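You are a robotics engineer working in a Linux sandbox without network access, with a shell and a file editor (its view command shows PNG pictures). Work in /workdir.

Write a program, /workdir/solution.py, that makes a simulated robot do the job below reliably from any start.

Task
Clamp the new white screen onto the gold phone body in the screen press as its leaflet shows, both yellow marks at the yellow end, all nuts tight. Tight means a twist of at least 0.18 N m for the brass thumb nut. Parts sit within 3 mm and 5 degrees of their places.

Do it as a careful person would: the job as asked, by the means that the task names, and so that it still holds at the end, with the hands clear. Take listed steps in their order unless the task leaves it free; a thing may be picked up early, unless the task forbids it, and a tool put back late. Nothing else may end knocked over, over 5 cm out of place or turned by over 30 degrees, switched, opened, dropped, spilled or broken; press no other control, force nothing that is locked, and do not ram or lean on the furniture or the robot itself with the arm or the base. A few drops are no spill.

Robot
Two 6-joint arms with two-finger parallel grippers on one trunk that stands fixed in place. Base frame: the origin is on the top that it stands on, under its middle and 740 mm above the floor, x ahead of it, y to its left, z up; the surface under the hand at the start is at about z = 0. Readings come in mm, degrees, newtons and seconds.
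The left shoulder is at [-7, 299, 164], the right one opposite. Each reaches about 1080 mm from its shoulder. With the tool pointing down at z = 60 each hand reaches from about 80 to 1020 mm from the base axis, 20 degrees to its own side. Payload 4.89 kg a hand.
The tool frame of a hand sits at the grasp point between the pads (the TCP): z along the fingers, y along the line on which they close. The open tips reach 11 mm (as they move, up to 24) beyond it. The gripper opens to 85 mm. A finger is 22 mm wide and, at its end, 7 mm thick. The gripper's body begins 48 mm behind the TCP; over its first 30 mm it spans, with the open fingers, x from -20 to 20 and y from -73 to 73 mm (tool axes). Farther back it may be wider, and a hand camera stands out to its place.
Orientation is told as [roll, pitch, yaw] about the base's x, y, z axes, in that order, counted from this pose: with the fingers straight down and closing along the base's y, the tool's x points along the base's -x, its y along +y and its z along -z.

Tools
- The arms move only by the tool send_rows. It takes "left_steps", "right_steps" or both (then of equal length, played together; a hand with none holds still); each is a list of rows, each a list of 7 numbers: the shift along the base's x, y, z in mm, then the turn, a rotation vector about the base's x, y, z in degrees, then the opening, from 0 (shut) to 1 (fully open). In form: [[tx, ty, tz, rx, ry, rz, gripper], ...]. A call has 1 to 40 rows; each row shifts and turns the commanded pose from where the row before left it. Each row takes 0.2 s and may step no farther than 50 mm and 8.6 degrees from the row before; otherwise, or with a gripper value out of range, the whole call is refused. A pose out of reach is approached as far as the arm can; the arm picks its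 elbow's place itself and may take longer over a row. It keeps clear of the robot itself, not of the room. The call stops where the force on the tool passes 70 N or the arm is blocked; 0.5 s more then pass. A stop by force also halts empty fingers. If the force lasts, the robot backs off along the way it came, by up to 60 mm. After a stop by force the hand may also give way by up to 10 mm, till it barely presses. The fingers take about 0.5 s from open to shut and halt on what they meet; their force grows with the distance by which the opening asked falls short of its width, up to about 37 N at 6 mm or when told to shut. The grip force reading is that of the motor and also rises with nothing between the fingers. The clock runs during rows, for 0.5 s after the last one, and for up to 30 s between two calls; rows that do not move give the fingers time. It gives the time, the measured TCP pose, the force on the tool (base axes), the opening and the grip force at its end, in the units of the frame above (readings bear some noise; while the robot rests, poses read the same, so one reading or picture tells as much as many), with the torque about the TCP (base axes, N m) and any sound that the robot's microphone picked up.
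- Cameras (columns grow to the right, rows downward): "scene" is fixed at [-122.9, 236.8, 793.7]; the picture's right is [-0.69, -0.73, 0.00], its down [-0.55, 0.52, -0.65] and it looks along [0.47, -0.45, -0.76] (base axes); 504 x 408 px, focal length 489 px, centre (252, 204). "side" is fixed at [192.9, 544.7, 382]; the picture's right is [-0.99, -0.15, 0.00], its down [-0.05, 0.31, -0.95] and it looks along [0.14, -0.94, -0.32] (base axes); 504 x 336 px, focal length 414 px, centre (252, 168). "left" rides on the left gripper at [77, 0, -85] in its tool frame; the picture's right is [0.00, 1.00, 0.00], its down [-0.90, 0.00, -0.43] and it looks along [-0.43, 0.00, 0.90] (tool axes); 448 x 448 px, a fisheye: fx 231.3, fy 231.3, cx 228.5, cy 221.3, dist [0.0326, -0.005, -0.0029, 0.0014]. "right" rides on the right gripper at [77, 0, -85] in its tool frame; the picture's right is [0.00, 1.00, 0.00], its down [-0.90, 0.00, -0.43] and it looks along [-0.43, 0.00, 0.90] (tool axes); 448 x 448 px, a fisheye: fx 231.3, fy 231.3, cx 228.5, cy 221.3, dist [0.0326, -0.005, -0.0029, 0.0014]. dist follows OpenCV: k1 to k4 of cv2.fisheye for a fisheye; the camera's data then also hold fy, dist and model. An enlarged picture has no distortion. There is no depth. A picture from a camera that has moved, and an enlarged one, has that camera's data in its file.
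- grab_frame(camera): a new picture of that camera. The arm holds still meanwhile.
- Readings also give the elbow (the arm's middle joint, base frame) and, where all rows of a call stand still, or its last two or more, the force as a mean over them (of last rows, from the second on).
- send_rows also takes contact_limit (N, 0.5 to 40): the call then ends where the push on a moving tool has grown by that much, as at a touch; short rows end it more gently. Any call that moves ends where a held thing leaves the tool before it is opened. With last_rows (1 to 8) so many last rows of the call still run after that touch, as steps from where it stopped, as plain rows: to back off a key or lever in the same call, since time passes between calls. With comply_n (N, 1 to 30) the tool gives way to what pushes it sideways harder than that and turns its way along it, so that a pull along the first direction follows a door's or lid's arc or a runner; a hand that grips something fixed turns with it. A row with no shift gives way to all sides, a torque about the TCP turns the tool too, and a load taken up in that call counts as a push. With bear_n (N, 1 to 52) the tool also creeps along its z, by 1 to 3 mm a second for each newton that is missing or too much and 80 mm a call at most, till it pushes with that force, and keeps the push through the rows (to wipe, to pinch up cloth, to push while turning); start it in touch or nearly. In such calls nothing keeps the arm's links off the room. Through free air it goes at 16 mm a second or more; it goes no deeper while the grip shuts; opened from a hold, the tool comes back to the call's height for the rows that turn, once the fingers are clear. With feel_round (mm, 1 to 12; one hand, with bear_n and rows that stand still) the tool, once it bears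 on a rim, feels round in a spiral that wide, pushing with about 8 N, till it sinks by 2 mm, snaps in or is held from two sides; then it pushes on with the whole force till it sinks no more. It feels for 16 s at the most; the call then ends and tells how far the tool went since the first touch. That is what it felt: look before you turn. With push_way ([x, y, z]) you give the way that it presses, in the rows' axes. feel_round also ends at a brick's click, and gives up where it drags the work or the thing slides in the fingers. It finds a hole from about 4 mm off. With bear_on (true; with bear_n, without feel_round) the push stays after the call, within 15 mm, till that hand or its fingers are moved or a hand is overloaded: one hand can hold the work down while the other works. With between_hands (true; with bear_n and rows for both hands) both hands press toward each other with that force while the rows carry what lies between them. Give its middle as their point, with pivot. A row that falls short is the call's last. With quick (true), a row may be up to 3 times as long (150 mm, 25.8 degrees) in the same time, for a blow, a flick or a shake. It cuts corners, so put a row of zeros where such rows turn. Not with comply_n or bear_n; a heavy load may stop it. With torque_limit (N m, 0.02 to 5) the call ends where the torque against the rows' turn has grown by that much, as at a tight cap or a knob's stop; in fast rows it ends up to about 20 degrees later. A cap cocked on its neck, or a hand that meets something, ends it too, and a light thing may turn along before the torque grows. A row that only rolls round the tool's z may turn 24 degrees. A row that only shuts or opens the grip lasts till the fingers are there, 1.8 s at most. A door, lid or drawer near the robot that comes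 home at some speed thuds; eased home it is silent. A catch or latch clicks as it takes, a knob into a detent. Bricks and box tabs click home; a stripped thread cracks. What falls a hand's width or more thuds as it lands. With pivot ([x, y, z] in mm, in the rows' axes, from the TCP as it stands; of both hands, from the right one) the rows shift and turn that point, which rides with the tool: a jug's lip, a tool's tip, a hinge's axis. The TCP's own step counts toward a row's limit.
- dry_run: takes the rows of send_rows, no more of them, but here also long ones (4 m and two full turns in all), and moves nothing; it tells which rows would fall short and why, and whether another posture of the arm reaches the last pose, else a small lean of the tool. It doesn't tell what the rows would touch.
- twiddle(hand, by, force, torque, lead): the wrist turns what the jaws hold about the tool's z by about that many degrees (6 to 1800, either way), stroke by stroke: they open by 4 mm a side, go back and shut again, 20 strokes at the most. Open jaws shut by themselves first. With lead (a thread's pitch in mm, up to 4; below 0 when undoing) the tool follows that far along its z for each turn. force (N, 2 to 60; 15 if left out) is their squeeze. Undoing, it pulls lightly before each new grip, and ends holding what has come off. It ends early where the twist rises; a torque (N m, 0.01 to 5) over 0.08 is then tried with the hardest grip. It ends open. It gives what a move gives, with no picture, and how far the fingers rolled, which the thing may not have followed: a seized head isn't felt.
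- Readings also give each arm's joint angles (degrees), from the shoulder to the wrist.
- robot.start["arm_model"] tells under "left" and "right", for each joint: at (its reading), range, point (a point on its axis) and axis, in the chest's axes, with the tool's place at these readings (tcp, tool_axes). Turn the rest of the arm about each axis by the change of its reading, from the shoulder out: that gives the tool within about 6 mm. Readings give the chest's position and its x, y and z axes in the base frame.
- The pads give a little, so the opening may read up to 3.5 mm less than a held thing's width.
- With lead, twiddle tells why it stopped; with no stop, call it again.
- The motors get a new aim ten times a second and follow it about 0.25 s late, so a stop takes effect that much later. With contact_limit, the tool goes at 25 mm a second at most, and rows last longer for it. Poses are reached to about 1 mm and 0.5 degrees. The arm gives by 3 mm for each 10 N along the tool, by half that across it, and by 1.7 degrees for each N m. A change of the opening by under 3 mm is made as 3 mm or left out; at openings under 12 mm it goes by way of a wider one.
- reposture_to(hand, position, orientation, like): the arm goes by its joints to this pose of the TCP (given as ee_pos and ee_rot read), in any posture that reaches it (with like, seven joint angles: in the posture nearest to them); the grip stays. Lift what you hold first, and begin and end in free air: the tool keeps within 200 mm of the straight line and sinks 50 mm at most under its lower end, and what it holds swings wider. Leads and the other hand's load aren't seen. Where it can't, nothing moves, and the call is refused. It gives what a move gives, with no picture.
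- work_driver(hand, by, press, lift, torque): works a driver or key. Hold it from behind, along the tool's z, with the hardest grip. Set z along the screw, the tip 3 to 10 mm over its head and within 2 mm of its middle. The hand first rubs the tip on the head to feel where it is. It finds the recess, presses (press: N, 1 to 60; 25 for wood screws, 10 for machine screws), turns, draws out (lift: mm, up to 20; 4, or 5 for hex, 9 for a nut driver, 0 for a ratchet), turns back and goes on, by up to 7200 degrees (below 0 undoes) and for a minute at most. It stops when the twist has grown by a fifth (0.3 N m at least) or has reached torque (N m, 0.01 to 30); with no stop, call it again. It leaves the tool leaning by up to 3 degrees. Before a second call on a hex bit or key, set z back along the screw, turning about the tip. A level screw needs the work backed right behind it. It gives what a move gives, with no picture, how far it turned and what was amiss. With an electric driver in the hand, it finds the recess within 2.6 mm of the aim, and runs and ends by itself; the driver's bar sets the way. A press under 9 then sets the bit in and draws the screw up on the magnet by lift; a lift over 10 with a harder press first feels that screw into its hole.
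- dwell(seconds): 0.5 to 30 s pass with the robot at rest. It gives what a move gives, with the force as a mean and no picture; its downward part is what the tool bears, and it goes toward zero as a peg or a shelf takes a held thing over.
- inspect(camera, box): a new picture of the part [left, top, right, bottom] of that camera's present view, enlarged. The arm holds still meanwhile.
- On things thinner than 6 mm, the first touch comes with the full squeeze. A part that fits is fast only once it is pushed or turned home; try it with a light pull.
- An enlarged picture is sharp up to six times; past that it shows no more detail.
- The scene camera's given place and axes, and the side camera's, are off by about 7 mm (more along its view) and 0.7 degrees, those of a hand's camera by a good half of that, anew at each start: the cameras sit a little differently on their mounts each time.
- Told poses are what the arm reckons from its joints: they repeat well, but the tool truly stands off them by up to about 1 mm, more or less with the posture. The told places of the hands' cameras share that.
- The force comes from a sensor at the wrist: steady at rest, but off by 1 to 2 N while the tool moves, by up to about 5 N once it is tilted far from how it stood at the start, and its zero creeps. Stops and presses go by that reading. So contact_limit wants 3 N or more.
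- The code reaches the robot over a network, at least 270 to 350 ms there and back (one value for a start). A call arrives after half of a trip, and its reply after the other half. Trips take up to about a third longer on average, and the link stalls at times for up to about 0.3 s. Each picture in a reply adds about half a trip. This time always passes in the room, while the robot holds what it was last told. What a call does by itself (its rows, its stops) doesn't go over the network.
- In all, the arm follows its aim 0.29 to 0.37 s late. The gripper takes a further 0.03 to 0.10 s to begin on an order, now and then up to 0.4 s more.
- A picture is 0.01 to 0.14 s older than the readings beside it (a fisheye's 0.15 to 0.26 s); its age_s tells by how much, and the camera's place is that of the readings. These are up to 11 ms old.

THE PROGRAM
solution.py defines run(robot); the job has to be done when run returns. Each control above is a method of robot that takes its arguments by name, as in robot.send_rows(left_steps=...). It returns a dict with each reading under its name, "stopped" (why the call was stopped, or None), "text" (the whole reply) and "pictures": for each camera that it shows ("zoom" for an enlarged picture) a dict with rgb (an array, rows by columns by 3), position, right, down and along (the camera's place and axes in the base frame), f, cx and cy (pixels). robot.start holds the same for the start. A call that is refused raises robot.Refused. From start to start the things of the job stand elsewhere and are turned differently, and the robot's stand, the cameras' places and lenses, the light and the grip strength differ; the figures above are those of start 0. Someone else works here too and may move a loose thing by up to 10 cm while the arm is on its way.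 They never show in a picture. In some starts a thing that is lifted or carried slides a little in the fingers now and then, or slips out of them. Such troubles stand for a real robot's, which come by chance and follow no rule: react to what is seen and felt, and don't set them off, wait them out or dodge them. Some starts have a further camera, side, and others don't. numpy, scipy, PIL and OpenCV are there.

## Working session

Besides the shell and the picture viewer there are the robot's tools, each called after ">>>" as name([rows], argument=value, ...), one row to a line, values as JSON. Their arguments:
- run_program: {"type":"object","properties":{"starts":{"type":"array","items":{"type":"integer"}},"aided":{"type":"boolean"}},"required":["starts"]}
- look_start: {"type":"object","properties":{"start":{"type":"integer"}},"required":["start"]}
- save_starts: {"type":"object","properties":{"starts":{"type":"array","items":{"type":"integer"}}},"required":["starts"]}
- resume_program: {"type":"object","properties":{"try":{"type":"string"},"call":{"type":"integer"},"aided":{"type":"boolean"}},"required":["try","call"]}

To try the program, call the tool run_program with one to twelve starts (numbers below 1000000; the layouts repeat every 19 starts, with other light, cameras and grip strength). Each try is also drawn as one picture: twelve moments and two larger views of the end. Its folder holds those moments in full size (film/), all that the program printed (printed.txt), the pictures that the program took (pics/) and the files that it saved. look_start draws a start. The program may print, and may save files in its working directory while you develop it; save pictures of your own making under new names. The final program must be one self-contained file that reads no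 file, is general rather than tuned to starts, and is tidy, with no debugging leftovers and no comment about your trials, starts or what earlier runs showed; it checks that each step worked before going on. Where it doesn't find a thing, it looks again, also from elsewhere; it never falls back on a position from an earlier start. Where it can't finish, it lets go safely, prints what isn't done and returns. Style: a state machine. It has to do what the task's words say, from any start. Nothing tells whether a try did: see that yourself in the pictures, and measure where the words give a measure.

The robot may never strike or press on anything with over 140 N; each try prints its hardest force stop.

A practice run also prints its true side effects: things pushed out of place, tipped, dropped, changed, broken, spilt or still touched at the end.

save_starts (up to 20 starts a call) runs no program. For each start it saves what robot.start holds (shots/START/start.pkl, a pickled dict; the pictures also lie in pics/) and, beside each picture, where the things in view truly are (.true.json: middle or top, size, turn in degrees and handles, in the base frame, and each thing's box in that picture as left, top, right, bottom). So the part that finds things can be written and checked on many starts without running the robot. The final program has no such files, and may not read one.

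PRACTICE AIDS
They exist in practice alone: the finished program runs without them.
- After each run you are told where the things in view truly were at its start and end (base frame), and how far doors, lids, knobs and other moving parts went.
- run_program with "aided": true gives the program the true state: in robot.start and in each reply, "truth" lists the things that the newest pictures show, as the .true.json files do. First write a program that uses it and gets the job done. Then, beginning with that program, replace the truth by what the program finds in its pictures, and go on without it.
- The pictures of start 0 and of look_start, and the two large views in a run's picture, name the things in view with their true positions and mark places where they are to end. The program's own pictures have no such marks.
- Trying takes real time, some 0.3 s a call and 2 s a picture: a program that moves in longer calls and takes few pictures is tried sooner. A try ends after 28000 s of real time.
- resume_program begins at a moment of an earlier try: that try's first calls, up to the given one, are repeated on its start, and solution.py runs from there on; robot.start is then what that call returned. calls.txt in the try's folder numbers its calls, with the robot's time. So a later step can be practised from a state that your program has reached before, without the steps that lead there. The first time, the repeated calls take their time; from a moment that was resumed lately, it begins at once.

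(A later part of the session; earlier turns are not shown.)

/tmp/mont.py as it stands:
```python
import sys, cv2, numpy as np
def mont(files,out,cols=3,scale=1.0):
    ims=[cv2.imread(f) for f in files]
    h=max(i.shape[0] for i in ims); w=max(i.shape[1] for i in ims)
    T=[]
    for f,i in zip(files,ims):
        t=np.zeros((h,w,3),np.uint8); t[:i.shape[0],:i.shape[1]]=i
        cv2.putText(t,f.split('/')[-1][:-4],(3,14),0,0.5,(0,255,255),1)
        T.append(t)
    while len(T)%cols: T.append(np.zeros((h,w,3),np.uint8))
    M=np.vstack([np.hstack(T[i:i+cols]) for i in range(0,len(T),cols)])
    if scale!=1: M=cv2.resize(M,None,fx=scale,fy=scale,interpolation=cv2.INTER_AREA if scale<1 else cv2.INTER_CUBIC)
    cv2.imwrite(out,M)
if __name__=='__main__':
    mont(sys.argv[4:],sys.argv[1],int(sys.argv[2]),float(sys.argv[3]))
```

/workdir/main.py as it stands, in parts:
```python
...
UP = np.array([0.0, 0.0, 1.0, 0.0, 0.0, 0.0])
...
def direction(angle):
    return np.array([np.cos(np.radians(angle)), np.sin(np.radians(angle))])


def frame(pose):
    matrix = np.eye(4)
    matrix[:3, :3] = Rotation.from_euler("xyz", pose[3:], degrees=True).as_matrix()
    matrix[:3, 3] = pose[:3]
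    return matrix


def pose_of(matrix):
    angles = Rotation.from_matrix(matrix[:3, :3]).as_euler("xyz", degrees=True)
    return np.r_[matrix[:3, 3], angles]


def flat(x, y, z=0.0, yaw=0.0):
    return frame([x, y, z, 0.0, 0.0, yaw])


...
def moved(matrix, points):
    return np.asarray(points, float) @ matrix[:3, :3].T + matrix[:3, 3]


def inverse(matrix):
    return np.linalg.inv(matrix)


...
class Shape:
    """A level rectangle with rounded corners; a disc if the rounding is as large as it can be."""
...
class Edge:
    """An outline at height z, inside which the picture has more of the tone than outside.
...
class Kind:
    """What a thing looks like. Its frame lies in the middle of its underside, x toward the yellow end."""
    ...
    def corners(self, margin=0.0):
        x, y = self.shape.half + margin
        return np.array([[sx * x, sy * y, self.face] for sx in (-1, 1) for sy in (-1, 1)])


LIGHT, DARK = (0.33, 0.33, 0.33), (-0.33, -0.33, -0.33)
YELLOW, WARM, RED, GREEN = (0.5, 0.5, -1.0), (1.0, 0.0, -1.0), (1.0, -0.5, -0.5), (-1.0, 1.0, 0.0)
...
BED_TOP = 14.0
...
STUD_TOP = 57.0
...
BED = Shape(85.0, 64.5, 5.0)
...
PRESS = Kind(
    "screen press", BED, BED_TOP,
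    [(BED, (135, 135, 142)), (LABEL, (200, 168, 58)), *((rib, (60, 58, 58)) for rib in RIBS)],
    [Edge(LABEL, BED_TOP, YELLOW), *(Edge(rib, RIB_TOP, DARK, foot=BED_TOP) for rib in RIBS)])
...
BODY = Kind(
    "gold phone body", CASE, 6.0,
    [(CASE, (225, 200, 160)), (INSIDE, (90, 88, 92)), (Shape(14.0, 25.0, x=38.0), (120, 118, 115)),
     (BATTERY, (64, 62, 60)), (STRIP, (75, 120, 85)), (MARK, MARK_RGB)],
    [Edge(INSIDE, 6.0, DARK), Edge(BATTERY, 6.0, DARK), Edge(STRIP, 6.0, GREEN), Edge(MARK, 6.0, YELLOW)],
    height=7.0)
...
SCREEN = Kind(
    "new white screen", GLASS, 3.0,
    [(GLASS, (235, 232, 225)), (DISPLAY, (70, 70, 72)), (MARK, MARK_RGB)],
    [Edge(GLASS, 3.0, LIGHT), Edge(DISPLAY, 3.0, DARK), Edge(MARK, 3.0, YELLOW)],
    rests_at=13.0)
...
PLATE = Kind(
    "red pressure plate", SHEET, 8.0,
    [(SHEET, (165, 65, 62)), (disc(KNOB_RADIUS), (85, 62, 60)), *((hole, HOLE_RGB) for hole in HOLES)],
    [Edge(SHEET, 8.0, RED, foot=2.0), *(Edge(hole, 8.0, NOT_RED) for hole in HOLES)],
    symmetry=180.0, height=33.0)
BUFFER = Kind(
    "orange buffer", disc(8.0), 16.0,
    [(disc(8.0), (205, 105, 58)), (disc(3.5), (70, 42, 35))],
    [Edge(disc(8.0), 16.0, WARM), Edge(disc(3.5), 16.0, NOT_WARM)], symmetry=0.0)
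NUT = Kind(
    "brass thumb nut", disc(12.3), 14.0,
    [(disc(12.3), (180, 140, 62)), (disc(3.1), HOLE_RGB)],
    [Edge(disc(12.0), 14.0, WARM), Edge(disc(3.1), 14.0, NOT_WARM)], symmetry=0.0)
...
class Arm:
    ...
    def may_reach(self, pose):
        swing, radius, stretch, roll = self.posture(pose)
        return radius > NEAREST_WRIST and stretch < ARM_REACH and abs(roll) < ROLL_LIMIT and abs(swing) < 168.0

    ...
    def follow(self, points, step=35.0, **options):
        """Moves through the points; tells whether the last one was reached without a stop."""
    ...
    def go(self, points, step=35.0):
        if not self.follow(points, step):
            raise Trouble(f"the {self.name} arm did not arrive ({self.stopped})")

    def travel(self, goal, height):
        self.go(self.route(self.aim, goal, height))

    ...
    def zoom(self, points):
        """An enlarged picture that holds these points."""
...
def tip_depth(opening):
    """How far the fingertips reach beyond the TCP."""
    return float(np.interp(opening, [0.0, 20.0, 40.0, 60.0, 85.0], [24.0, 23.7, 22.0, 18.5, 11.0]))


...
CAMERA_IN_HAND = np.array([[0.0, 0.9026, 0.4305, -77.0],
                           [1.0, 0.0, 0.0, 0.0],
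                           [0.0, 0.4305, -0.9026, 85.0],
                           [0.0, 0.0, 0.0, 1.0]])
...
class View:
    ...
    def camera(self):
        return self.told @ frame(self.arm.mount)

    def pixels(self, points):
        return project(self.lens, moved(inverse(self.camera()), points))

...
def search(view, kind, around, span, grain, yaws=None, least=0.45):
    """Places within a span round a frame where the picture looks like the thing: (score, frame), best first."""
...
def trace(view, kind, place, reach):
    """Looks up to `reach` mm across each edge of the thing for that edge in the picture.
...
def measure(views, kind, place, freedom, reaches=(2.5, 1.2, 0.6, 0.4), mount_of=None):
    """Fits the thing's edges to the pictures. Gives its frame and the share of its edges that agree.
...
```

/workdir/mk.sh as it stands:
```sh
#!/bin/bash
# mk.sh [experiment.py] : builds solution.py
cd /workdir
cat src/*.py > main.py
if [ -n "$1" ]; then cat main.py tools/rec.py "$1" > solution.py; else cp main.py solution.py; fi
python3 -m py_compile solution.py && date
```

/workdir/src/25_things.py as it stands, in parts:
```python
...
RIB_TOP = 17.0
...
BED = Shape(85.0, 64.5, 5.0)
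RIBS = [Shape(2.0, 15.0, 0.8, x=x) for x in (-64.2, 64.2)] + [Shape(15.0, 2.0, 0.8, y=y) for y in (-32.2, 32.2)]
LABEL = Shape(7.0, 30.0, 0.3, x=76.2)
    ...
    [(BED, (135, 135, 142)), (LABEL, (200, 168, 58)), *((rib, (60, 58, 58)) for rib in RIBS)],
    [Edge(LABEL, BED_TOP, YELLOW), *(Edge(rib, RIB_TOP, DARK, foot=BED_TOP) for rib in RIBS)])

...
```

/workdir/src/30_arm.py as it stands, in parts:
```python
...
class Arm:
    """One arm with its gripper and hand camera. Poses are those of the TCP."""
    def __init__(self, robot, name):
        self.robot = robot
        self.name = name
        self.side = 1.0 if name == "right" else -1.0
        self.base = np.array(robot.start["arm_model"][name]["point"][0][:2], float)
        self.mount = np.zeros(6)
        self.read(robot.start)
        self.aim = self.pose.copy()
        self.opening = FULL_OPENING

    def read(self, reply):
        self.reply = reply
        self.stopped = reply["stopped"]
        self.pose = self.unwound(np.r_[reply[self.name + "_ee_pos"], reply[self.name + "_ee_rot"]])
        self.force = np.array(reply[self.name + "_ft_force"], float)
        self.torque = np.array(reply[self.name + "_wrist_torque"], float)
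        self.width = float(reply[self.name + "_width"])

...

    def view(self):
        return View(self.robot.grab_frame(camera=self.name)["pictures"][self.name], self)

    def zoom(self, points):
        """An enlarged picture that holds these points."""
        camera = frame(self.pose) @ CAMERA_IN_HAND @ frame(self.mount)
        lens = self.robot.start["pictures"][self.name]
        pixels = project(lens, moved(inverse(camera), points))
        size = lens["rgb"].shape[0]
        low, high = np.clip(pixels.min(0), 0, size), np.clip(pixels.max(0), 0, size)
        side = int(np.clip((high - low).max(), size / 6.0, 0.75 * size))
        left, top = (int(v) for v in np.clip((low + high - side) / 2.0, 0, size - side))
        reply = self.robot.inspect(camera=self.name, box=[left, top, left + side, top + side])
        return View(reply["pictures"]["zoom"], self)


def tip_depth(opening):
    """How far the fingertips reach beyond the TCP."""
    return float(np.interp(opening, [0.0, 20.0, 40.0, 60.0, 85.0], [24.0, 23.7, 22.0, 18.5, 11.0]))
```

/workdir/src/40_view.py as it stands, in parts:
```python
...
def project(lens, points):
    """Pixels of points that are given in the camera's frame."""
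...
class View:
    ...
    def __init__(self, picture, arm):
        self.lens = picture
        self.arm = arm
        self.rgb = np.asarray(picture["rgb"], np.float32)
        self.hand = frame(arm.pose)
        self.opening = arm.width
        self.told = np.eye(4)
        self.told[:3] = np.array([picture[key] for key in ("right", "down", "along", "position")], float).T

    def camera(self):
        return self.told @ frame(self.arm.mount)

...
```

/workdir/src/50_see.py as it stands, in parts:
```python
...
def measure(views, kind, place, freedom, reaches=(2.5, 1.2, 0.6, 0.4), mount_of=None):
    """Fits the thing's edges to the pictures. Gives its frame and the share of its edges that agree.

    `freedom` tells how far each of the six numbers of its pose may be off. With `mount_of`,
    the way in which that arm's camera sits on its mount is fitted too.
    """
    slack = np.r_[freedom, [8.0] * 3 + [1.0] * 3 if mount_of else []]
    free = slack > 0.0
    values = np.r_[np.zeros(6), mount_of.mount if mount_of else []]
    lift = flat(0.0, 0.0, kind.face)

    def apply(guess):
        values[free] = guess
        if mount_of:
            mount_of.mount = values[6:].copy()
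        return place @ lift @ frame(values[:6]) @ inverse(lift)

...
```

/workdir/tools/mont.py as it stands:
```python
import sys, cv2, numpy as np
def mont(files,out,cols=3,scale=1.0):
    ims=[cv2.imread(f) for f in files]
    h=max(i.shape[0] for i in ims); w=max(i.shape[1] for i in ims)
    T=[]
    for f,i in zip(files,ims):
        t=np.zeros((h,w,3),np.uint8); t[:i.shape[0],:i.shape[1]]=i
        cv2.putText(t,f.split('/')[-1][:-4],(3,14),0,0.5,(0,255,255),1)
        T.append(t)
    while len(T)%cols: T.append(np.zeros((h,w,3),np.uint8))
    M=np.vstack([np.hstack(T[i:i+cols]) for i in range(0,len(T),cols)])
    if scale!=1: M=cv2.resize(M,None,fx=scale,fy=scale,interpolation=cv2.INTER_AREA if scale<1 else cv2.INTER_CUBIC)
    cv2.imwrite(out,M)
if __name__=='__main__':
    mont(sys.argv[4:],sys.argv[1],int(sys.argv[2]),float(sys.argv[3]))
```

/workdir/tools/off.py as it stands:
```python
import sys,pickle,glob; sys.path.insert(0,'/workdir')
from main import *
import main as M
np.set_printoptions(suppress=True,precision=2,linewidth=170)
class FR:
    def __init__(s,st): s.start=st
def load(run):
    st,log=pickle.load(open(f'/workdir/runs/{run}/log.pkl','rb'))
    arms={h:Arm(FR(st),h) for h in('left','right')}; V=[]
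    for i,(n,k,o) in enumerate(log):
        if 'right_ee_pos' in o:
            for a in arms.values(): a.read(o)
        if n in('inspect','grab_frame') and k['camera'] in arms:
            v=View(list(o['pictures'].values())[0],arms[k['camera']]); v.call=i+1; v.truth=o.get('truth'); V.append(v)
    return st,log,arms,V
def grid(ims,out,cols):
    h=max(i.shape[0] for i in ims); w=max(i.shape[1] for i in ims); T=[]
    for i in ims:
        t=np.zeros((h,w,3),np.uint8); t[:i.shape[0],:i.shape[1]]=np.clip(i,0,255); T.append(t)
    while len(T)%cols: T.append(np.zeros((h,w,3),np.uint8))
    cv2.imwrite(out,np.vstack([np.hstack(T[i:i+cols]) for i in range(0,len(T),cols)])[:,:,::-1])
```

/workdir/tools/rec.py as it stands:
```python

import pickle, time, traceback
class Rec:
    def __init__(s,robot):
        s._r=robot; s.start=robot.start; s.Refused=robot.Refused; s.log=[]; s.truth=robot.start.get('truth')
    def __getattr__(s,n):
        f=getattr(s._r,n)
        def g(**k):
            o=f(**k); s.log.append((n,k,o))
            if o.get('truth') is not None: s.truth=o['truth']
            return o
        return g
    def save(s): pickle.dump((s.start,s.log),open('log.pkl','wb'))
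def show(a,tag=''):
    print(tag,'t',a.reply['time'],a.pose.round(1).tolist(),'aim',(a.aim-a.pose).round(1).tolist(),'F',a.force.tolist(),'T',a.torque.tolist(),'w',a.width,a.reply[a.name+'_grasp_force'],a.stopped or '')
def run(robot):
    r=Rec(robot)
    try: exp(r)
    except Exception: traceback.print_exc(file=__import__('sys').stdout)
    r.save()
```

View /workdir/pics/m.png

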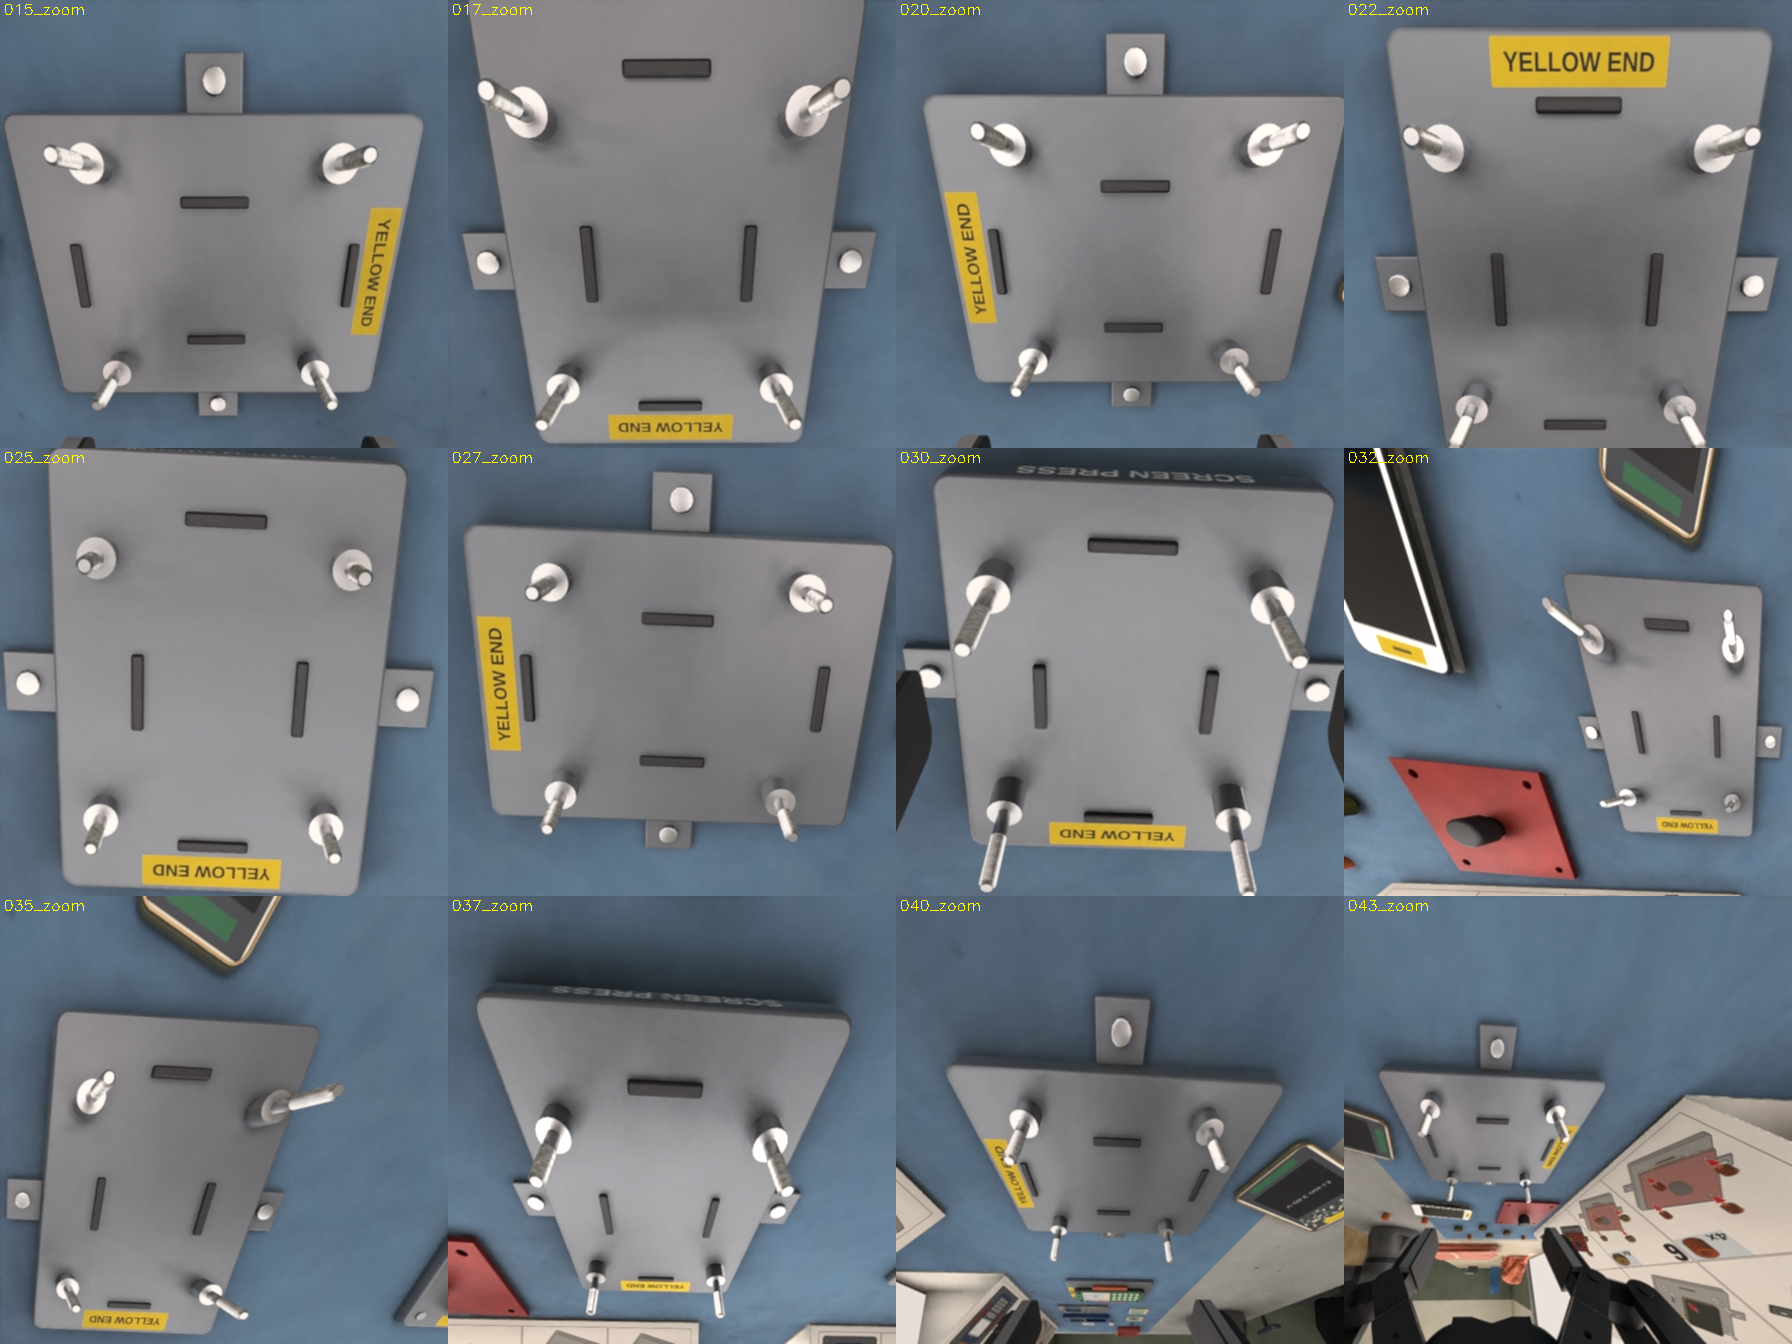

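```bash
cd /workdir && cat > /tmp/fit1.py <<'E'
import sys; sys.path.insert(0,'/workdir/tools')
from off import *
st,log,arms,V=load('008_start0'); R=arms['right']
Z=[v for v in V if v.lens.get('model')!='fisheye']
mode=sys.argv[1]
for v in Z:
    n=v.hand@CAMERA_IN_HAND
    d=pose_of(inverse(n)@v.told); print(v.call,pose_of(v.hand).round(1),(v.told[:3,3]-n[:3,3]).round(2),d[3:].round(2),round(v.lens['f'],1))
    if mode=='nom': v.told=n
def kind(p):
    rx,ry,hw,hl,hl2,rt,lx,lw,ll,bx,by,bo=p
    ribs=[Shape(hw,hl,0.8,x=x) for x in(-rx,rx)]+[Shape(hl2,hw,0.8,y=y) for y in(-ry,ry)]
    return Kind('p',BED,BED_TOP,[], [Edge(Shape(lw,ll,0.3,x=lx),BED_TOP,YELLOW),*(Edge(r,rt,DARK,foot=BED_TOP) for r in ribs)])
p0=np.array([64.2,32.2,2,15,15,17,76.2,7,30,85,64.5,0])
P=flat(357,-39,0,0); R.mount=np.array([0,0,6.,0,0,0])
for v in Z[:6]:
    r=search(v,PRESS,P,15,1.0,np.arange(-4,5,1.)); print(v.call,r[0][0],pose_of(r[0][1]).round(1))
P,s=measure(Z,PRESS,P,[10,10,0,0,0,5],(6,4,2.5,1.2,.6,.4),mount_of=R); print(pose_of(P),s,R.mount)
for v in Z:
    Q,s=measure([v],PRESS,P,[10,10,0,0,0,5],(2.5,1.2,.6,.4)); print(v.call,pose_of(inverse(P)@Q),round(s,2))
E
python3 /tmp/fit1.py told; python3 /tmp/fit1.py nom | tail -15
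```

```text
11 [362.  -82.9 105.3   0.1  -0.1 -90.1] [-0.39  1.15  0.93] [-0.02  0.06 -0.07] 349.2
13 [408.  -36.8 105.7  -0.2   0.2  -0.3] [-0.1   1.2   0.93] [-0.02 -0.03 -0.04] 405.6
15 [361.7   8.6 105.3  -0.1   0.2  89.9] [-0.02  1.2   1.03] [ 0.   -0.02 -0.03] 350.3
17 [315.9 -36.6 105.5  -0.4   0.  180. ] [-0.1   1.29  1.1 ] [0.05 0.08 0.03] 405.4
19 [355.8 -38.8 280.6   0.1  -0.1   2.4] [0.17 1.48 1.03] [-0.01 -0.02 -0.09] 870.2
21 [355.5 -38.7 181.5   0.2   0.1  92.3] [-0.08  1.08  0.97] [-0.01 -0.03 -0.02] 577.9
23 [295.5 -41.1 100.7  -0.1   0.1   2.5] [-0.22  1.2   1.07] [-0.07 -0.01 -0.03] 544.1
25 [453.1  25.  120.1  -0.1   0.1   2.5] [-0.12  1.2   1.17] [-0.05  0.   -0.06] 190.0
27 [ 419.  -115.6  120.5    0.     0.     2.5] [-0.07  1.16  1.2 ] [ 0.01 -0.06 -0.07] 290.1
29 [355.5 -38.7 120.7  -0.2 -35.1   2.3] [0.49 1.09 1.03] [ 0.03  0.09 -0.04] 254.2
31 [355.7 -39.2 120.7  -0.3 -35.1  92.4] [-0.04  1.29  1.33] [ 0.08 -0.05 -0.03] 203.9
33 [355.4 -38.7 121.    0.  -34.8 -87.6] [0.08 0.76 1.25] [ 0.06  0.03 -0.05] 141.0
35 [446.3 -34.8 130.2  -0.1  40.1   2.2] [-0.55  1.11  1.08] [-0.05 -0.08 -0.06] 628.5
37 [352.6  51.1 130.3   0.2  40.1  92.5] [0.12 0.93 0.98] [ 0.03 -0.01  0.09] 555.5
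11 0.8416080474853516 [358. -42.   0.   0.   0.  -1.]
13 0.8479666113853455 [361. -37.   0.   0.   0.  -3.]
15 0.82602858543396 [357. -34.   0.   0.   0.  -3.]
17 0.814876914024353 [354. -39.   0.   0.   0.  -1.]
19 0.8837258219718933 [361. -38.   0.   0.   0.  -1.]
21 0.8705667853355408 [357. -33.   0.   0.   0.  -3.]
[356.84 -38.86   0.     0.     0.    -0.06] 0.5411129568106312 [-0.93 -2.69  6.93  0.27  0.17  0.08]
11 [-0.04  0.27  0.    0.    0.   -0.09] 0.83
13 [ 0.    0.13  0.    0.    0.   -0.06] 0.69
15 [-0.05 -0.37  0.    0.    0.    0.11] 0.83
17 [-0.01  0.22  0.    0.    0.   -0.03] 0.85
19 [-0.09  0.01  0.    0.    0.    0.01] 0.56
21 [ 0.02 -0.32  0.    0.    0.    0.12] 0.76
23 [0.05 0.12 0.   0.   0.   0.08] 0.79
25 [ 0.4   0.14  0.    0.    0.   -0.11] 0.71
27 [ 0.05 -0.01  0.    0.    0.    0.15] 0.67
29 [1.34 0.38 0.   0.   0.   0.09] 0.56
31 [-0.    1.25  0.    0.    0.    0.12] 0.67
33 [-0.05 -1.19  0.    0.    0.   -0.18] 0.56
35 [-1.04 -0.25  0.    0.    0.   -0.06] 0.77
37 [ 0.01 -1.26  0.    0.    0.   -0.16] 0.74
[356.88 -39.93   0.     0.     0.    -0.14] 0.6706810631229236 [-0.99 -2.88  5.86  0.11  0.15  0.08]
11 [ 0.04  0.37  0.    0.    0.   -0.09] 0.84
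13 [-0.05  0.01  0.    0.    0.   -0.04] 0.67
15 [-0.08 -0.64  0.    0.    0.    0.16] 0.83
17 [-0.05  0.27  0.    0.    0.   -0.01] 0.79
19 [ 0.04 -0.31  0.    0.    0.    0.  ] 0.63
21 [ 0.09 -0.23  0.    0.    0.    0.16] 0.76
23 [ 0.   -0.15  0.    0.    0.    0.13] 0.64
25 [ 0.09  0.12  0.    0.    0.   -0.09] 0.76
27 [0.11 0.01 0.   0.   0.   0.24] 0.66
29 [0.08 0.   0.   0.   0.   0.07] 0.55
31 [0.24 0.16 0.   0.   0.   0.15] 0.77
33 [ 0.08 -0.03  0.    0.    0.   -0.09] 0.6
35 [-0.05 -0.01  0.    0.    0.   -0.07] 0.84
37 [-0.13 -0.18  0.    0.    0.    0.03] 0.81
```

```bash
cd /workdir && cat runs/008_start0/pics/015_zoom.json; echo; cat > /tmp/fit2.py <<'E'
import sys; sys.path.insert(0,'/workdir/tools')
from off import *
st,log,arms,V=load('008_start0'); R=arms['right']
Z=[v for v in V if v.lens.get('model')!='fisheye']
mode=sys.argv[1]
for v in Z:
    n=v.hand@CAMERA_IN_HAND
    if mode=='nom': v.told=n
    if mode=='mix':
        h=v.told@inverse(CAMERA_IN_HAND); h[:3,3]=v.hand[:3,3]; v.told=h@CAMERA_IN_HAND
names='rx ry hw hl hl2 rt lx lw ll lz z'.split()
def kind(p):
    rx,ry,hw,hl,hl2,rt,lx,lw,ll,lz,z=p
    ribs=[Shape(hw,hl,0.8,x=x) for x in(-rx,rx)]+[Shape(hl2,hw,0.8,y=y) for y in(-ry,ry)]
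    return Kind('p',BED,BED_TOP,[], [Edge(Shape(lw,ll,0.3,x=lx),BED_TOP+lz+z,YELLOW),*(Edge(r,rt+z,DARK,foot=BED_TOP+z) for r in ribs)])
p=np.array([64.2,32.2,2,15,15,17,76.2,7,30,0,0])
P=flat(356.9,-39.9,0,-.1); R.mount=np.array([-1,-2.9,5.9,.1,.15,.1])
def pts(k,v,P):
    eye=moved(inverse(P),v.camera()[:3,3]); out=[]
    for e in k.edges:
        q=e.points.copy(); q[((eye-q)*e.normals).sum(1)>0,2]=e.foot; out.append(q)
    return np.concatenate(out)
from scipy.spatial import cKDTree
for reach in (1.2,.8,.6,.5,.5):
    k=kind(p); T=[trace(v,k,P,reach) for v in Z]
    idx=[cKDTree(pts(k,v,P)).query(t[0])[1] for v,t in zip(Z,T)]
    n0=len(pts(k,Z[0],P))
    def res(x):
        R.mount=x[:6]; Q=P@flat(x[6],x[7],0,x[8]); kk=kind(x[9:])
        return np.concatenate([((v.pixels(moved(Q,pts(kk,v,Q)[i]))-t[1])*t[2]).sum(1) for v,t,i in zip(Z,T,idx)])
    # keep the point counts fixed
    import main
    orig=Shape.outline
    def outline(self):
        points, normals = [], []
        for axis, sign in itertools.product((0, 1), (-1.0, 1.0)):
            normal, along = sign * np.eye(2)[axis], np.eye(2)[1 - axis]
            span = self.half[1 - axis] - self.rounding - 1.2
            for offset in np.linspace(-span, span, 2 if self.half[1-axis]<4 else 5 if self.half[1-axis]<10 else 14):
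                points.append(self.middle + self.half[axis] * normal + offset * along); normals.append(normal)
        return np.array(points), np.array(normals)
    if reach==1.2:
        Shape.outline=outline; continue
    f=least_squares(res,np.r_[R.mount,0,0,0,p],loss='cauchy',f_scale=.15)
    r=res(f.x); P=P@flat(f.x[6],f.x[7],0,f.x[8]); p=f.x[9:]
print(mode,'mad',np.median(abs(r)).round(3),len(r),R.mount,pose_of(P)); print(dict(zip(names,p.round(2).tolist())))
k=kind(p)
for v in Z:
    Q,s=measure([v],k,P,[10,10,0,0,0,5],(1.2,.6,.4)); print(v.call,pose_of(inverse(P)@Q)[[0,1,5]],round(s,2),end=' | ')
print()
E
for m in told nom mix; do python3 /tmp/fit2.py $m; done
```

```text
{"position": [361.6, -4.6, 191.1], "right": [1.0, -0.0002, 0.0022], "down": [-0.0011, -0.9017, 0.4324], "along": [0.0019, -0.4324, -0.9017], "f": 349.2, "cx": 226.2, "cy": 364.2, "age_s": 0.185}
nom mad 0.099 2320 [-1.03 -2.54  5.66  0.15  0.17  0.12] [356.59 -39.97   0.     0.     0.    -0.12]
{'rx': 64.11, 'ry': 32.11, 'hw': 2.44, 'hl': 14.9, 'hl2': 14.92, 'rt': 15.59, 'lx': 76.6, 'lw': 6.96, 'll': 29.94, 'lz': -0.49, 'z': 0.73}
11 [ 0.1   0.09 -0.02] 1.0 | 13 [-0.06 -0.08  0.01] 1.0 | 15 [-0.03 -0.2  -0.01] 1.0 | 17 [-0.08  0.26  0.05] 1.0 | 19 [-0.02 -0.14 -0.06] 1.0 | 21 [-0.02  0.04 -0.02] 1.0 | 23 [-0.04 -0.03  0.02] 1.0 | 25 [ 0.07 -0.07  0.01] 1.0 | 27 [0.11 0.32 0.04] 1.0 | 29 [-0.09  0.1   0.03] 0.92 | 31 [0.17 0.25 0.02] 0.89 | 33 [0.02 0.01 0.02] 0.9 | 35 [ 0.1  -0.01 -0.08] 1.0 | 37 [-0.15 -0.12  0.09] 1.0 | 
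mix mad 0.114 2320 [-1.15 -2.54  5.95  0.17  0.21  0.17] [356.63 -40.01   0.     0.     0.    -0.12]
{'rx': 64.07, 'ry': 32.08, 'hw': 2.45, 'hl': 14.91, 'hl2': 14.91, 'rt': 15.54, 'lx': 76.48, 'lw': 6.96, 'll': 29.91, 'lz': -0.4, 'z': 0.63}
11 [0.12 0.08 0.03] 1.0 | 13 [-0.05 -0.09  0.  ] 1.0 | 15 [-0.04 -0.14 -0.03] 1.0 | 17 [-0.05  0.12  0.02] 1.0 | 19 [-0.03 -0.16 -0.02] 1.0 | 21 [-0.07  0.07 -0.07] 1.0 | 23 [-0.02 -0.02  0.01] 1.0 | 25 [0.24 0.02 0.04] 1.0 | 27 [0.06 0.14 0.01] 1.0 | 29 [-0.09  0.2   0.13] 0.92 | 31 [ 0.18  0.27 -0.01] 0.9 | 33 [-0.02  0.05  0.05] 0.9 | 35 [ 0.1  -0.14 -0.07] 1.0 | 37 [-0.32 -0.29 -0.05] 1.0 | Traceback (most recent call last):
  File "/tmp/fit2.py", line 44, in <module>
    f=least_squares(res,np.r_[R.mount,0,0,0,p],loss='cauchy',f_scale=.15)
    return func(*args, **kwargs)
    result = trf(vector_fun.fun, vector_fun.jac, x0, f0, J0, lb, ub, ftol, xtol,
                 gtol, max_nfev, x_scale, loss_function, tr_solver,
                 tr_options.copy(), verbose, callback=callback_wrapped)
    return trf_no_bounds(
        fun, jac, x0, f0, J0, ftol, xtol, gtol, max_nfev, x_scale,
        loss_function, tr_solver, tr_options, verbose, callback=callback)
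    f_new = fun(x_new)
    self._update_fun()
    ~~~~~~~~~~~~~~~~^^
    self.f = self.fun_wrapped(xp_copy(self.x))
             ~~~~~~~~~~~~~~~~^^^^^^^^^^^^^^^^^
    return np.atleast_1d(self.fun(x))
                         ~~~~~~~~^^^
    return self.f(x, *self.args, **self.kwargs)
           ~~~~~~^^^^^^^^^^^^^^^^^^^^^^^^^^^^^^
  File "/tmp/fit2.py", line 30, in res
    return np.concatenate([((v.pixels(moved(Q,pts(kk,v,Q)[i]))-t[1])*t[2]).sum(1) for v,t,i in zip(Z,T,idx)])
                                              ~~~~~~~~~~~^^^
IndexError: index 148 is out of bounds for axis 0 with size 148
```

```bash
cd /workdir && python3 - <<'E'
import re
s=open('src/30_arm.py').read()
s=s.replace("[0.0, 20.0, 40.0, 60.0, 85.0], [24.0, 23.7, 22.0, 18.5, 11.0]","[0.0, 16.0, 25.0, 40.0, 55.0, 70.0, 85.0],\n                           [23.9, 24.2, 23.9, 22.7, 19.9, 16.2, 11.3]")
s=s.replace("""        self.mount = np.zeros(6)
        self.read(robot.start)
""","""        self.read(robot.start)
        self.lens = robot.start["pictures"][name]
        told = np.array([self.lens[key] for key in ("right", "down", "along", "position")], float).T
        self.told_mount = inverse(frame(self.pose)) @ np.r_[told, [[0.0, 0.0, 0.0, 1.0]]]
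        self.mount_error = np.zeros(6)
""")
s=s.replace("""    def view(self):""","""    def mount(self):
        return self.told_mount @ frame(self.mount_error)

    def view(self):""")
s=s.replace("""        camera = frame(self.pose) @ CAMERA_IN_HAND @ frame(self.mount)
        lens = self.robot.start["pictures"][self.name]
        pixels = project(lens, moved(inverse(camera), points))
        size = lens["rgb"].shape[0]
""","""        pixels = project(self.lens, moved(inverse(frame(self.pose) @ self.mount()), points))
        size = self.lens["rgb"].shape[0]
""")
open('src/30_arm.py','w').write(s)
s=open('src/40_view.py').read()
s=re.sub(r"CAMERA_IN_HAND = .*?\]\]\)\n\n\n","",s,flags=re.S)
s=s.replace("""        self.told = np.eye(4)
        self.told[:3] = np.array([picture[key] for key in ("right", "down", "along", "position")], float).T
""","")
s=s.replace("self.told @ frame(self.arm.mount)","self.hand @ self.arm.mount()")
open('src/40_view.py','w').write(s)
s=open('src/50_see.py').read()
s=s.replace("mount_of.mount","mount_of.mount_error")
open('src/50_see.py','w').write(s)
s=open('src/25_things.py').read()
s=s.replace("RIBS = [Shape(2.0, 15.0, 0.8, x=x) for x in (-64.2, 64.2)] + [Shape(15.0, 2.0, 0.8, y=y) for y in (-32.2, 32.2)]","RIBS = [Shape(2.45, 14.9, 0.8, x=x) for x in (-64.1, 64.1)] + [Shape(14.9, 2.45, 0.8, y=y) for y in (-32.1, 32.1)]")
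s=s.replace("x=76.2","x=76.55").replace("[Edge(LABEL, BED_TOP, YELLOW), *(Edge(rib, RIB_TOP, DARK, foot=BED_TOP) for rib in RIBS)]","[Edge(LABEL, BED_TOP + 0.2, YELLOW), *(Edge(rib, RIB_TOP - 0.7, DARK, foot=BED_TOP + 0.7) for rib in RIBS)]")
open('src/25_things.py','w').write(s)
E
cat > /tmp/m.py <<'E'
import sys; sys.path.insert(0,'/workdir/tools')
from off import *
for s in range(0,19,3):
    st=pickle.load(open(f'/workdir/shots/{s}/start.pkl','rb'))
    for h in('left','right'):
        a=Arm(FR(st),h); print(s,h,pose_of(a.told_mount).round(1),a.lens['f'],a.lens['cx'],a.lens['cy'],a.lens['rgb'].shape)
st,log,arms,V=load('008_start0'); R=arms['right']
Z=[v for v in V if v.lens.get('model')!='fisheye']
P=flat(357,-39)
P,s=measure(Z,PRESS,P,[10,10,0,0,0,5],(8,6,4,2.5,1.2,.6,.4),mount_of=R); print(pose_of(P),s,R.mount_error, pose_of(R.mount()))
E
./mk.sh; python3 /tmp/m.py
```

```text
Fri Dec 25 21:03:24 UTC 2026
0 left [-76.9   0.4  84.7 154.5   0.   90. ] 231.3 228.5 221.3 (448, 448, 3)
0 right [-76.9   1.4  86.1 154.5   0.1  90. ] 231.3 228.5 221.3 (448, 448, 3)
3 left [-76.7  -0.2  84.8 154.5  -0.   90. ] 231.3 228.5 221.3 (448, 448, 3)
3 right [-76.3  -0.2  85.7 154.5   0.   90.1] 231.3 228.5 221.3 (448, 448, 3)
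6 left [-77.2   0.2  84.8 154.5   0.   90. ] 231.3 228.5 221.3 (448, 448, 3)
6 right [-77.5   0.4  85.5 154.5  -0.   89.9] 231.3 228.5 221.3 (448, 448, 3)
9 left [-76.5   0.3  84.8 154.5  -0.   90.1] 231.3 228.5 221.3 (448, 448, 3)
9 right [-76.5   0.7  85.8 154.5  -0.   90.1] 231.3 228.5 221.3 (448, 448, 3)
12 left [-77.2   0.1  84.7 154.5  -0.1  90.1] 231.3 228.5 221.3 (448, 448, 3)
12 right [-77.8   0.5  85.5 154.6   0.   90.1] 231.3 228.5 221.3 (448, 448, 3)
15 left [-75.9  -0.5  84.8 154.5  -0.1  90.1] 231.3 228.5 221.3 (448, 448, 3)
15 right [-75.9  -0.5  85.7 154.5  -0.   90. ] 231.3 228.5 221.3 (448, 448, 3)
18 left [-76.5  -0.5  84.8 154.5   0.   90.1] 231.3 228.5 221.3 (448, 448, 3)
18 right [-76.7  -1.   85.5 154.6   0.1  90.1] 231.3 228.5 221.3 (448, 448, 3)
[356.61 -39.98   0.     0.     0.    -0.13] 0.9518272425249169 [-2.38 -3.26  6.65  0.14  0.18  0.17] [-76.93  -0.97  78.72 154.63  -0.18  89.96]
```

```bash
cd /workdir && cat > /tmp/e.py <<'E'
def exp(robot):
    import os
    print(os.path.exists('/workdir/shots/0/start.pkl'), os.getcwd())
    L,R=Arm(robot,'left'),Arm(robot,'right')
    L.travel(np.array([400,430,380,0,0,0.]),380)
    P=flat(356.6,-40,0,-.13); R.mount_error=np.array([-2.38,-3.26,6.65,0.14,0.18,0.17])
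    def at(x,y,z,yaw,lean=0): return pose_of(P@frame([x,y,z,0,lean,yaw]))
    def touch(pose,w,z0,z1,tag):
        pose=np.array(pose,float); pose[2]=z0+tip_depth(w); R.opening=w; R.travel(pose,100)
        pose[2]=z1+tip_depth(w)
        R.follow([pose],step=0.5,contact_limit=4); s=R.stopped
        R.read(robot.dwell(seconds=0.6)); print(tag,(R.pose[:3]-[0,0,tip_depth(w)]).round(1),R.force,bool(s))
        R.go([R.aim+10*UP])
    R.travel(at(0,0,150,-90),300)
    touch(at(0,0,0,-90),0,BED_TOP+4,BED_TOP-8,'bed')
    touch(at(0,32.1,0,0),0,RIB_TOP+5,RIB_TOP-8,'rib')
    touch(at(-64.1,0,0,90),0,RIB_TOP+5,RIB_TOP-8,'endrib')
    touch(at(50,46.2+3,0,0),0,STUD_TOP+5,STUD_TOP-8,'stud')
    touch(at(0,120,0,0),0,4,-8,'mat')
    touch([170,-150,0,0,0,0],0,4,-8,'table')
    for t in robot.start['truth']:
        kind={k.name:k for k in (BODY,SCREEN,PLATE)}.get(t['name'])
        if not kind: continue
        Q=flat(*t['centre'][:2],kind.rests_at,t['yaw']+90)
        R.opening=85
        for dx,z,lean,yaw in ((50,90,0,0),(70,200,0,0),(0,70,0,0),(0,100,-20,0),(50,100,0,80),(70,80,30,0),(20,70,45,60),(50,90,0,150)):
            p=np.r_[Q[:2,3]+dx*direction(yaw),z,0,lean,yaw]
            if R.may_reach(p): R.travel(p,90); R.zoom(moved(Q,kind.corners(5)))
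        if kind is PLATE: touch(pose_of(Q@flat(30,30,0,-90)),0,13,0,'plate');touch(pose_of(Q@flat(0,0,0,-90)),0,38,25,'knob')
        if kind is BODY: touch(pose_of(Q@flat(0,0,0,180)),0,12,0,'body');touch(pose_of(Q@flat(0,30,0,180)),0,12,0,'rim')
        if kind is SCREEN: touch(pose_of(Q),0,21,8,'screen')
    R.opening=85
    for Q,kind in ((flat(348,-336),NUT),(flat(301,-443),BUFFER)):
        for dx,z,lean,yaw in ((50,70,0,0),(0,60,0,0),(20,70,45,0),(50,60,0,90),(0,60,0,-90)):
            p=np.r_[Q[:2,3]+dx*direction(yaw),z,0,lean,yaw]
            if R.may_reach(p): R.travel(p,70); R.zoom(moved(Q,kind.corners(5)))
    rng=np.random.default_rng(0)
    for k in range(6):
        goal=at(*rng.uniform(-50,50,2),80,rng.uniform(-30,30)); R.travel(goal,120); out=[]
        for i in range(4):
            e=goal-R.pose; out.append(e.round(1).tolist()); R.go([R.aim+e])
        print(*out)
    R.travel(at(0,0,200,0),200)
E
./mk.sh /tmp/e.py
```

```text
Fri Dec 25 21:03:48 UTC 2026
```

>>> run_program(starts=[0], aided=true)

```text
start 0: the program ran to its end; ended at 287 s after 137 calls; force stops 0; side effects: none; picture: runs/009_start0/film.png
truly, at the start (base frame, mm): gold phone body middle [184.0, -25.0, 4.0], turned 69.0 degrees; new white screen middle [262.0, -216.0, 15.0], turned -102.0 degrees; red pressure plate middle [445.0, -241.0, 17.0], turned -3.0 degrees; orange buffer middle [113.0, -260.0, 8.0], turned 50.0 degrees; orange buffer middle [301.0, -443.0, 8.0], turned -139.0 degrees; orange buffer middle [499.0, -448.0, 8.0], turned -133.0 degrees; orange buffer middle [198.0, -284.0, 8.0], turned -59.0 degrees; brass thumb nut middle [275.0, -348.0, 7.0], turned 87.0 degrees; brass thumb nut middle [371.0, -421.0, 7.0], turned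 67.0 degrees; brass thumb nut middle [348.0, -336.0, 7.0], turned 21.0 degrees; brass thumb nut middle [427.0, -385.0, 7.0], turned -118.0 degrees; screen press leaflet middle [619.0, -195.0, 133.0], turned -90.0 degrees; folded orange t-shirt middle [270.0, -712.0, 29.0], turned -89.0 degrees; folded orange t-shirt middle [277.0, -709.0, 9.0], turned -91.0 degrees; rear housing middle [356.0, 220.0, 14.0], turned -90.0 degrees; bar phone leaflet middle [620.0, 365.0, 133.0], turned -90.0 degrees
truly, at the end (base frame, mm): gold phone body middle [184.0, -25.0, 4.0], turned 69.0 degrees; new white screen middle [262.0, -216.0, 15.0], turned -102.0 degrees; red pressure plate middle [449.0, -211.0, 17.0], turned -3.0 degrees; orange buffer middle [113.0, -260.0, 8.0], turned 50.0 degrees; orange buffer middle [301.0, -443.0, 8.0], turned -139.0 degrees; orange buffer middle [499.0, -448.0, 8.0], turned -133.0 degrees; orange buffer middle [198.0, -284.0, 8.0], turned -59.0 degrees; brass thumb nut middle [275.0, -348.0, 7.0], turned 87.0 degrees; brass thumb nut middle [371.0, -421.0, 7.0], turned 67.0 degrees; brass thumb nut middle [348.0, -336.0, 7.0], turned 21.0 degrees; brass thumb nut middle [427.0, -385.0, 7.0], turned -118.0 degrees; screen rest middle [262.0, -216.0, 7.0], turned -102.0 degrees; rear housing middle [356.0, 220.0, 14.0], turned -90.0 degrees; screen press leaflet middle [621.0, -198.0, 133.0], turned -88.0 degrees; bar phone leaflet middle [620.0, 365.0, 133.0], turned -90.0 degrees; steel inner frame middle [416.0, 345.0, 4.0], turned -90.0 degrees
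True /workdir/runs/009_start0
bed [355.5 -39.8  14.1] [-0.7 -0.3  0.3] True
rib [357.3  -7.5  16.7] [-0.1 -0.1 -0.3] True
endrib [291.9 -40.   17.1] [-0.1  0.   0. ] True
stud [408.1   9.1  57.1] [-1.2  0.3  1.2] True
mat [3.563e+02 7.980e+01 1.000e-01] [-0.8 -0.1  0.6] True
table [ 1.702e+02 -1.494e+02  1.000e-01] [-0.4  0.   0.3] True
body [184.6 -24.    6.3] [ 0.  -0.7  0.2] True
rim [173.1 -53.4   7.2] [-0.3 -0.3  0.9] True
screen [ 263.3 -216.3   16.4] [-0.6  0.1  1.3] True
plate [ 416.  -210.2    9.1] [0.2 0.5 0.5] True
knob [ 444.2 -241.    33. ] [-0.1 -0.1 -0.1] True
[-0.6, 0.3, -0.5, -0.3, -0.2, 0.1] [-0.5, 0.5, 0.5, 0.3, 0.1, 0.1] [0.3, 0.0, 0.6, -0.2, 0.2, 0.1] [0.3, 0.1, -0.3, 0.1, -0.3, -0.2]
[-0.5, 0.6, 0.5, 0.0, -0.2, 0.3] [-0.7, 0.6, -0.6, -0.2, 0.3, -0.2] [-0.2, 0.0, 0.3, 0.0, -0.2, -0.2] [0.7, -0.7, -0.4, 0.0, -0.2, 0.3]
[-0.8, 1.8, 0.0, -0.1, -0.2, 0.4] [0.0, -0.3, 0.0, -0.2, -0.1, -0.1] [0.1, -0.4, 0.1, 0.2, 0.2, -0.1] [0.1, -0.4, 0.1, 0.2, 0.2, -0.1]
[-0.7, 1.4, 0.3, 0.0, -0.2, 0.1] [-0.4, -0.1, 0.2, 0.0, -0.1, 0.0] [0.9, 0.1, -0.8, 0.1, 0.4, 0.0] [-0.6, -0.2, 0.0, 0.0, -0.2, 0.1]
[-0.4, 0.8, 0.2, 0.0, 0.1, 0.1] [-0.2, -0.5, 0.2, 0.0, 0.1, 0.1] [0.3, 0.3, -0.8, 0.0, 0.1, 0.1] [-1.2, 0.4, 0.3, -0.2, -0.5, -0.2]
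[-0.1, 0.7, 0.2, -0.2, -0.3, 0.2] [-0.8, -0.0, 0.0, 0.2, 0.0, 0.2] [0.5, -0.1, 0.1, -0.2, 0.4, 0.2] [0.4, -0.1, 0.2, 0.2, 0.0, -0.4]
```

View /workdir/runs/009_start0/film.png

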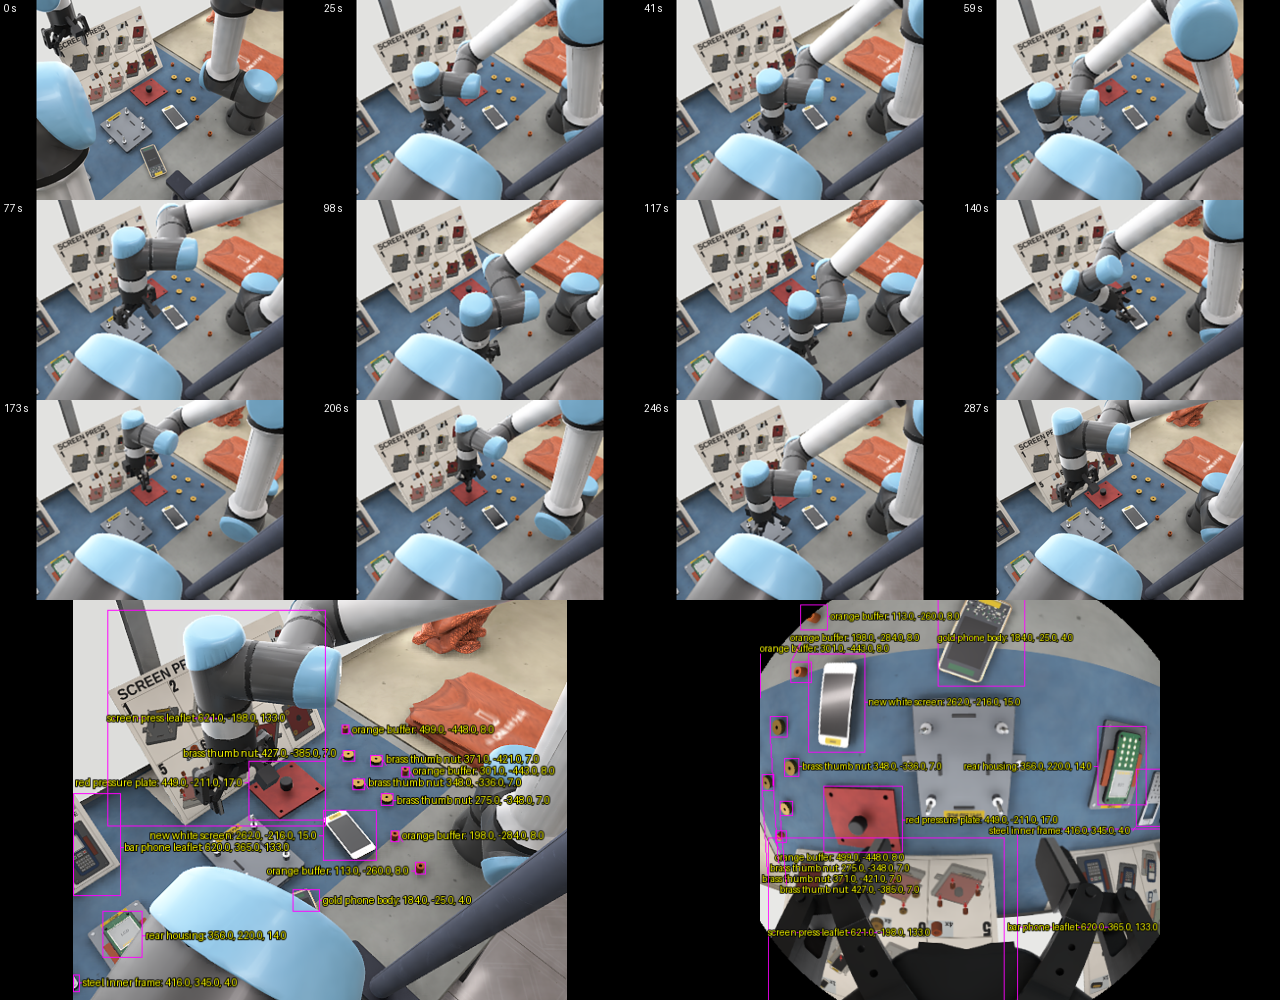

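```bash
cd /workdir && ls runs/009_start0/pics/*zoom.png | wc -l; python3 tools/mont.py pics/m.png 4 1 $(ls runs/009_start0/pics/*zoom.png | head -16); python3 - <<'E'
import pickle
st,log=pickle.load(open('/workdir/runs/009_start0/log.pkl','rb'))
last={}
for i,(n,k,o) in enumerate(log):
    if 'right_ee_pos' in o: p=(o['right_ee_pos'],o['right_ee_rot'])
    for t in o.get('truth') or []:
        if t['name'] in('red pressure plate','screen press leaflet'):
            c=(t['centre'],t['yaw'])
            if last.get(t['name'])!=c: print(i+1,n,t['name'],c,p); last[t['name']]=c
E
```

```text
30
1 send_rows red pressure plate ([445.0, -241.0, 17.0], -3.0) ([284.0, -763.1, 368.5], [0.1, -0.1, -0.1])
2 send_rows screen press leaflet ([619.0, -195.0, 133.0], -90.0) ([355.9, -39.8, 149.8], [0.0, 0.1, -90.2])
79 send_rows screen press leaflet ([621.0, -198.0, 133.0], -88.0) ([514.9, -240.3, 83.4], [-0.3, 27.9, 0.2])
86 send_rows red pressure plate ([445.0, -241.0, 16.0], -3.0) ([416.0, -210.2, 32.9], [-0.4, -0.1, -3.0])
88 send_rows red pressure plate ([445.0, -241.0, 17.0], -3.0) ([415.4, -210.2, 42.4], [-0.4, 0.0, -3.0])
90 send_rows red pressure plate ([445.0, -241.0, 16.0], -3.0) ([444.3, -240.9, 56.9], [0.0, 0.0, -2.9])
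92 send_rows red pressure plate ([445.0, -241.0, 17.0], -3.0) ([444.7, -240.7, 66.7], [0.0, 0.0, -2.9])
101 send_rows red pressure plate ([449.0, -211.0, 17.0], -3.0) ([348.1, -336.8, 59.8], [0.2, -0.1, -90.2])
```

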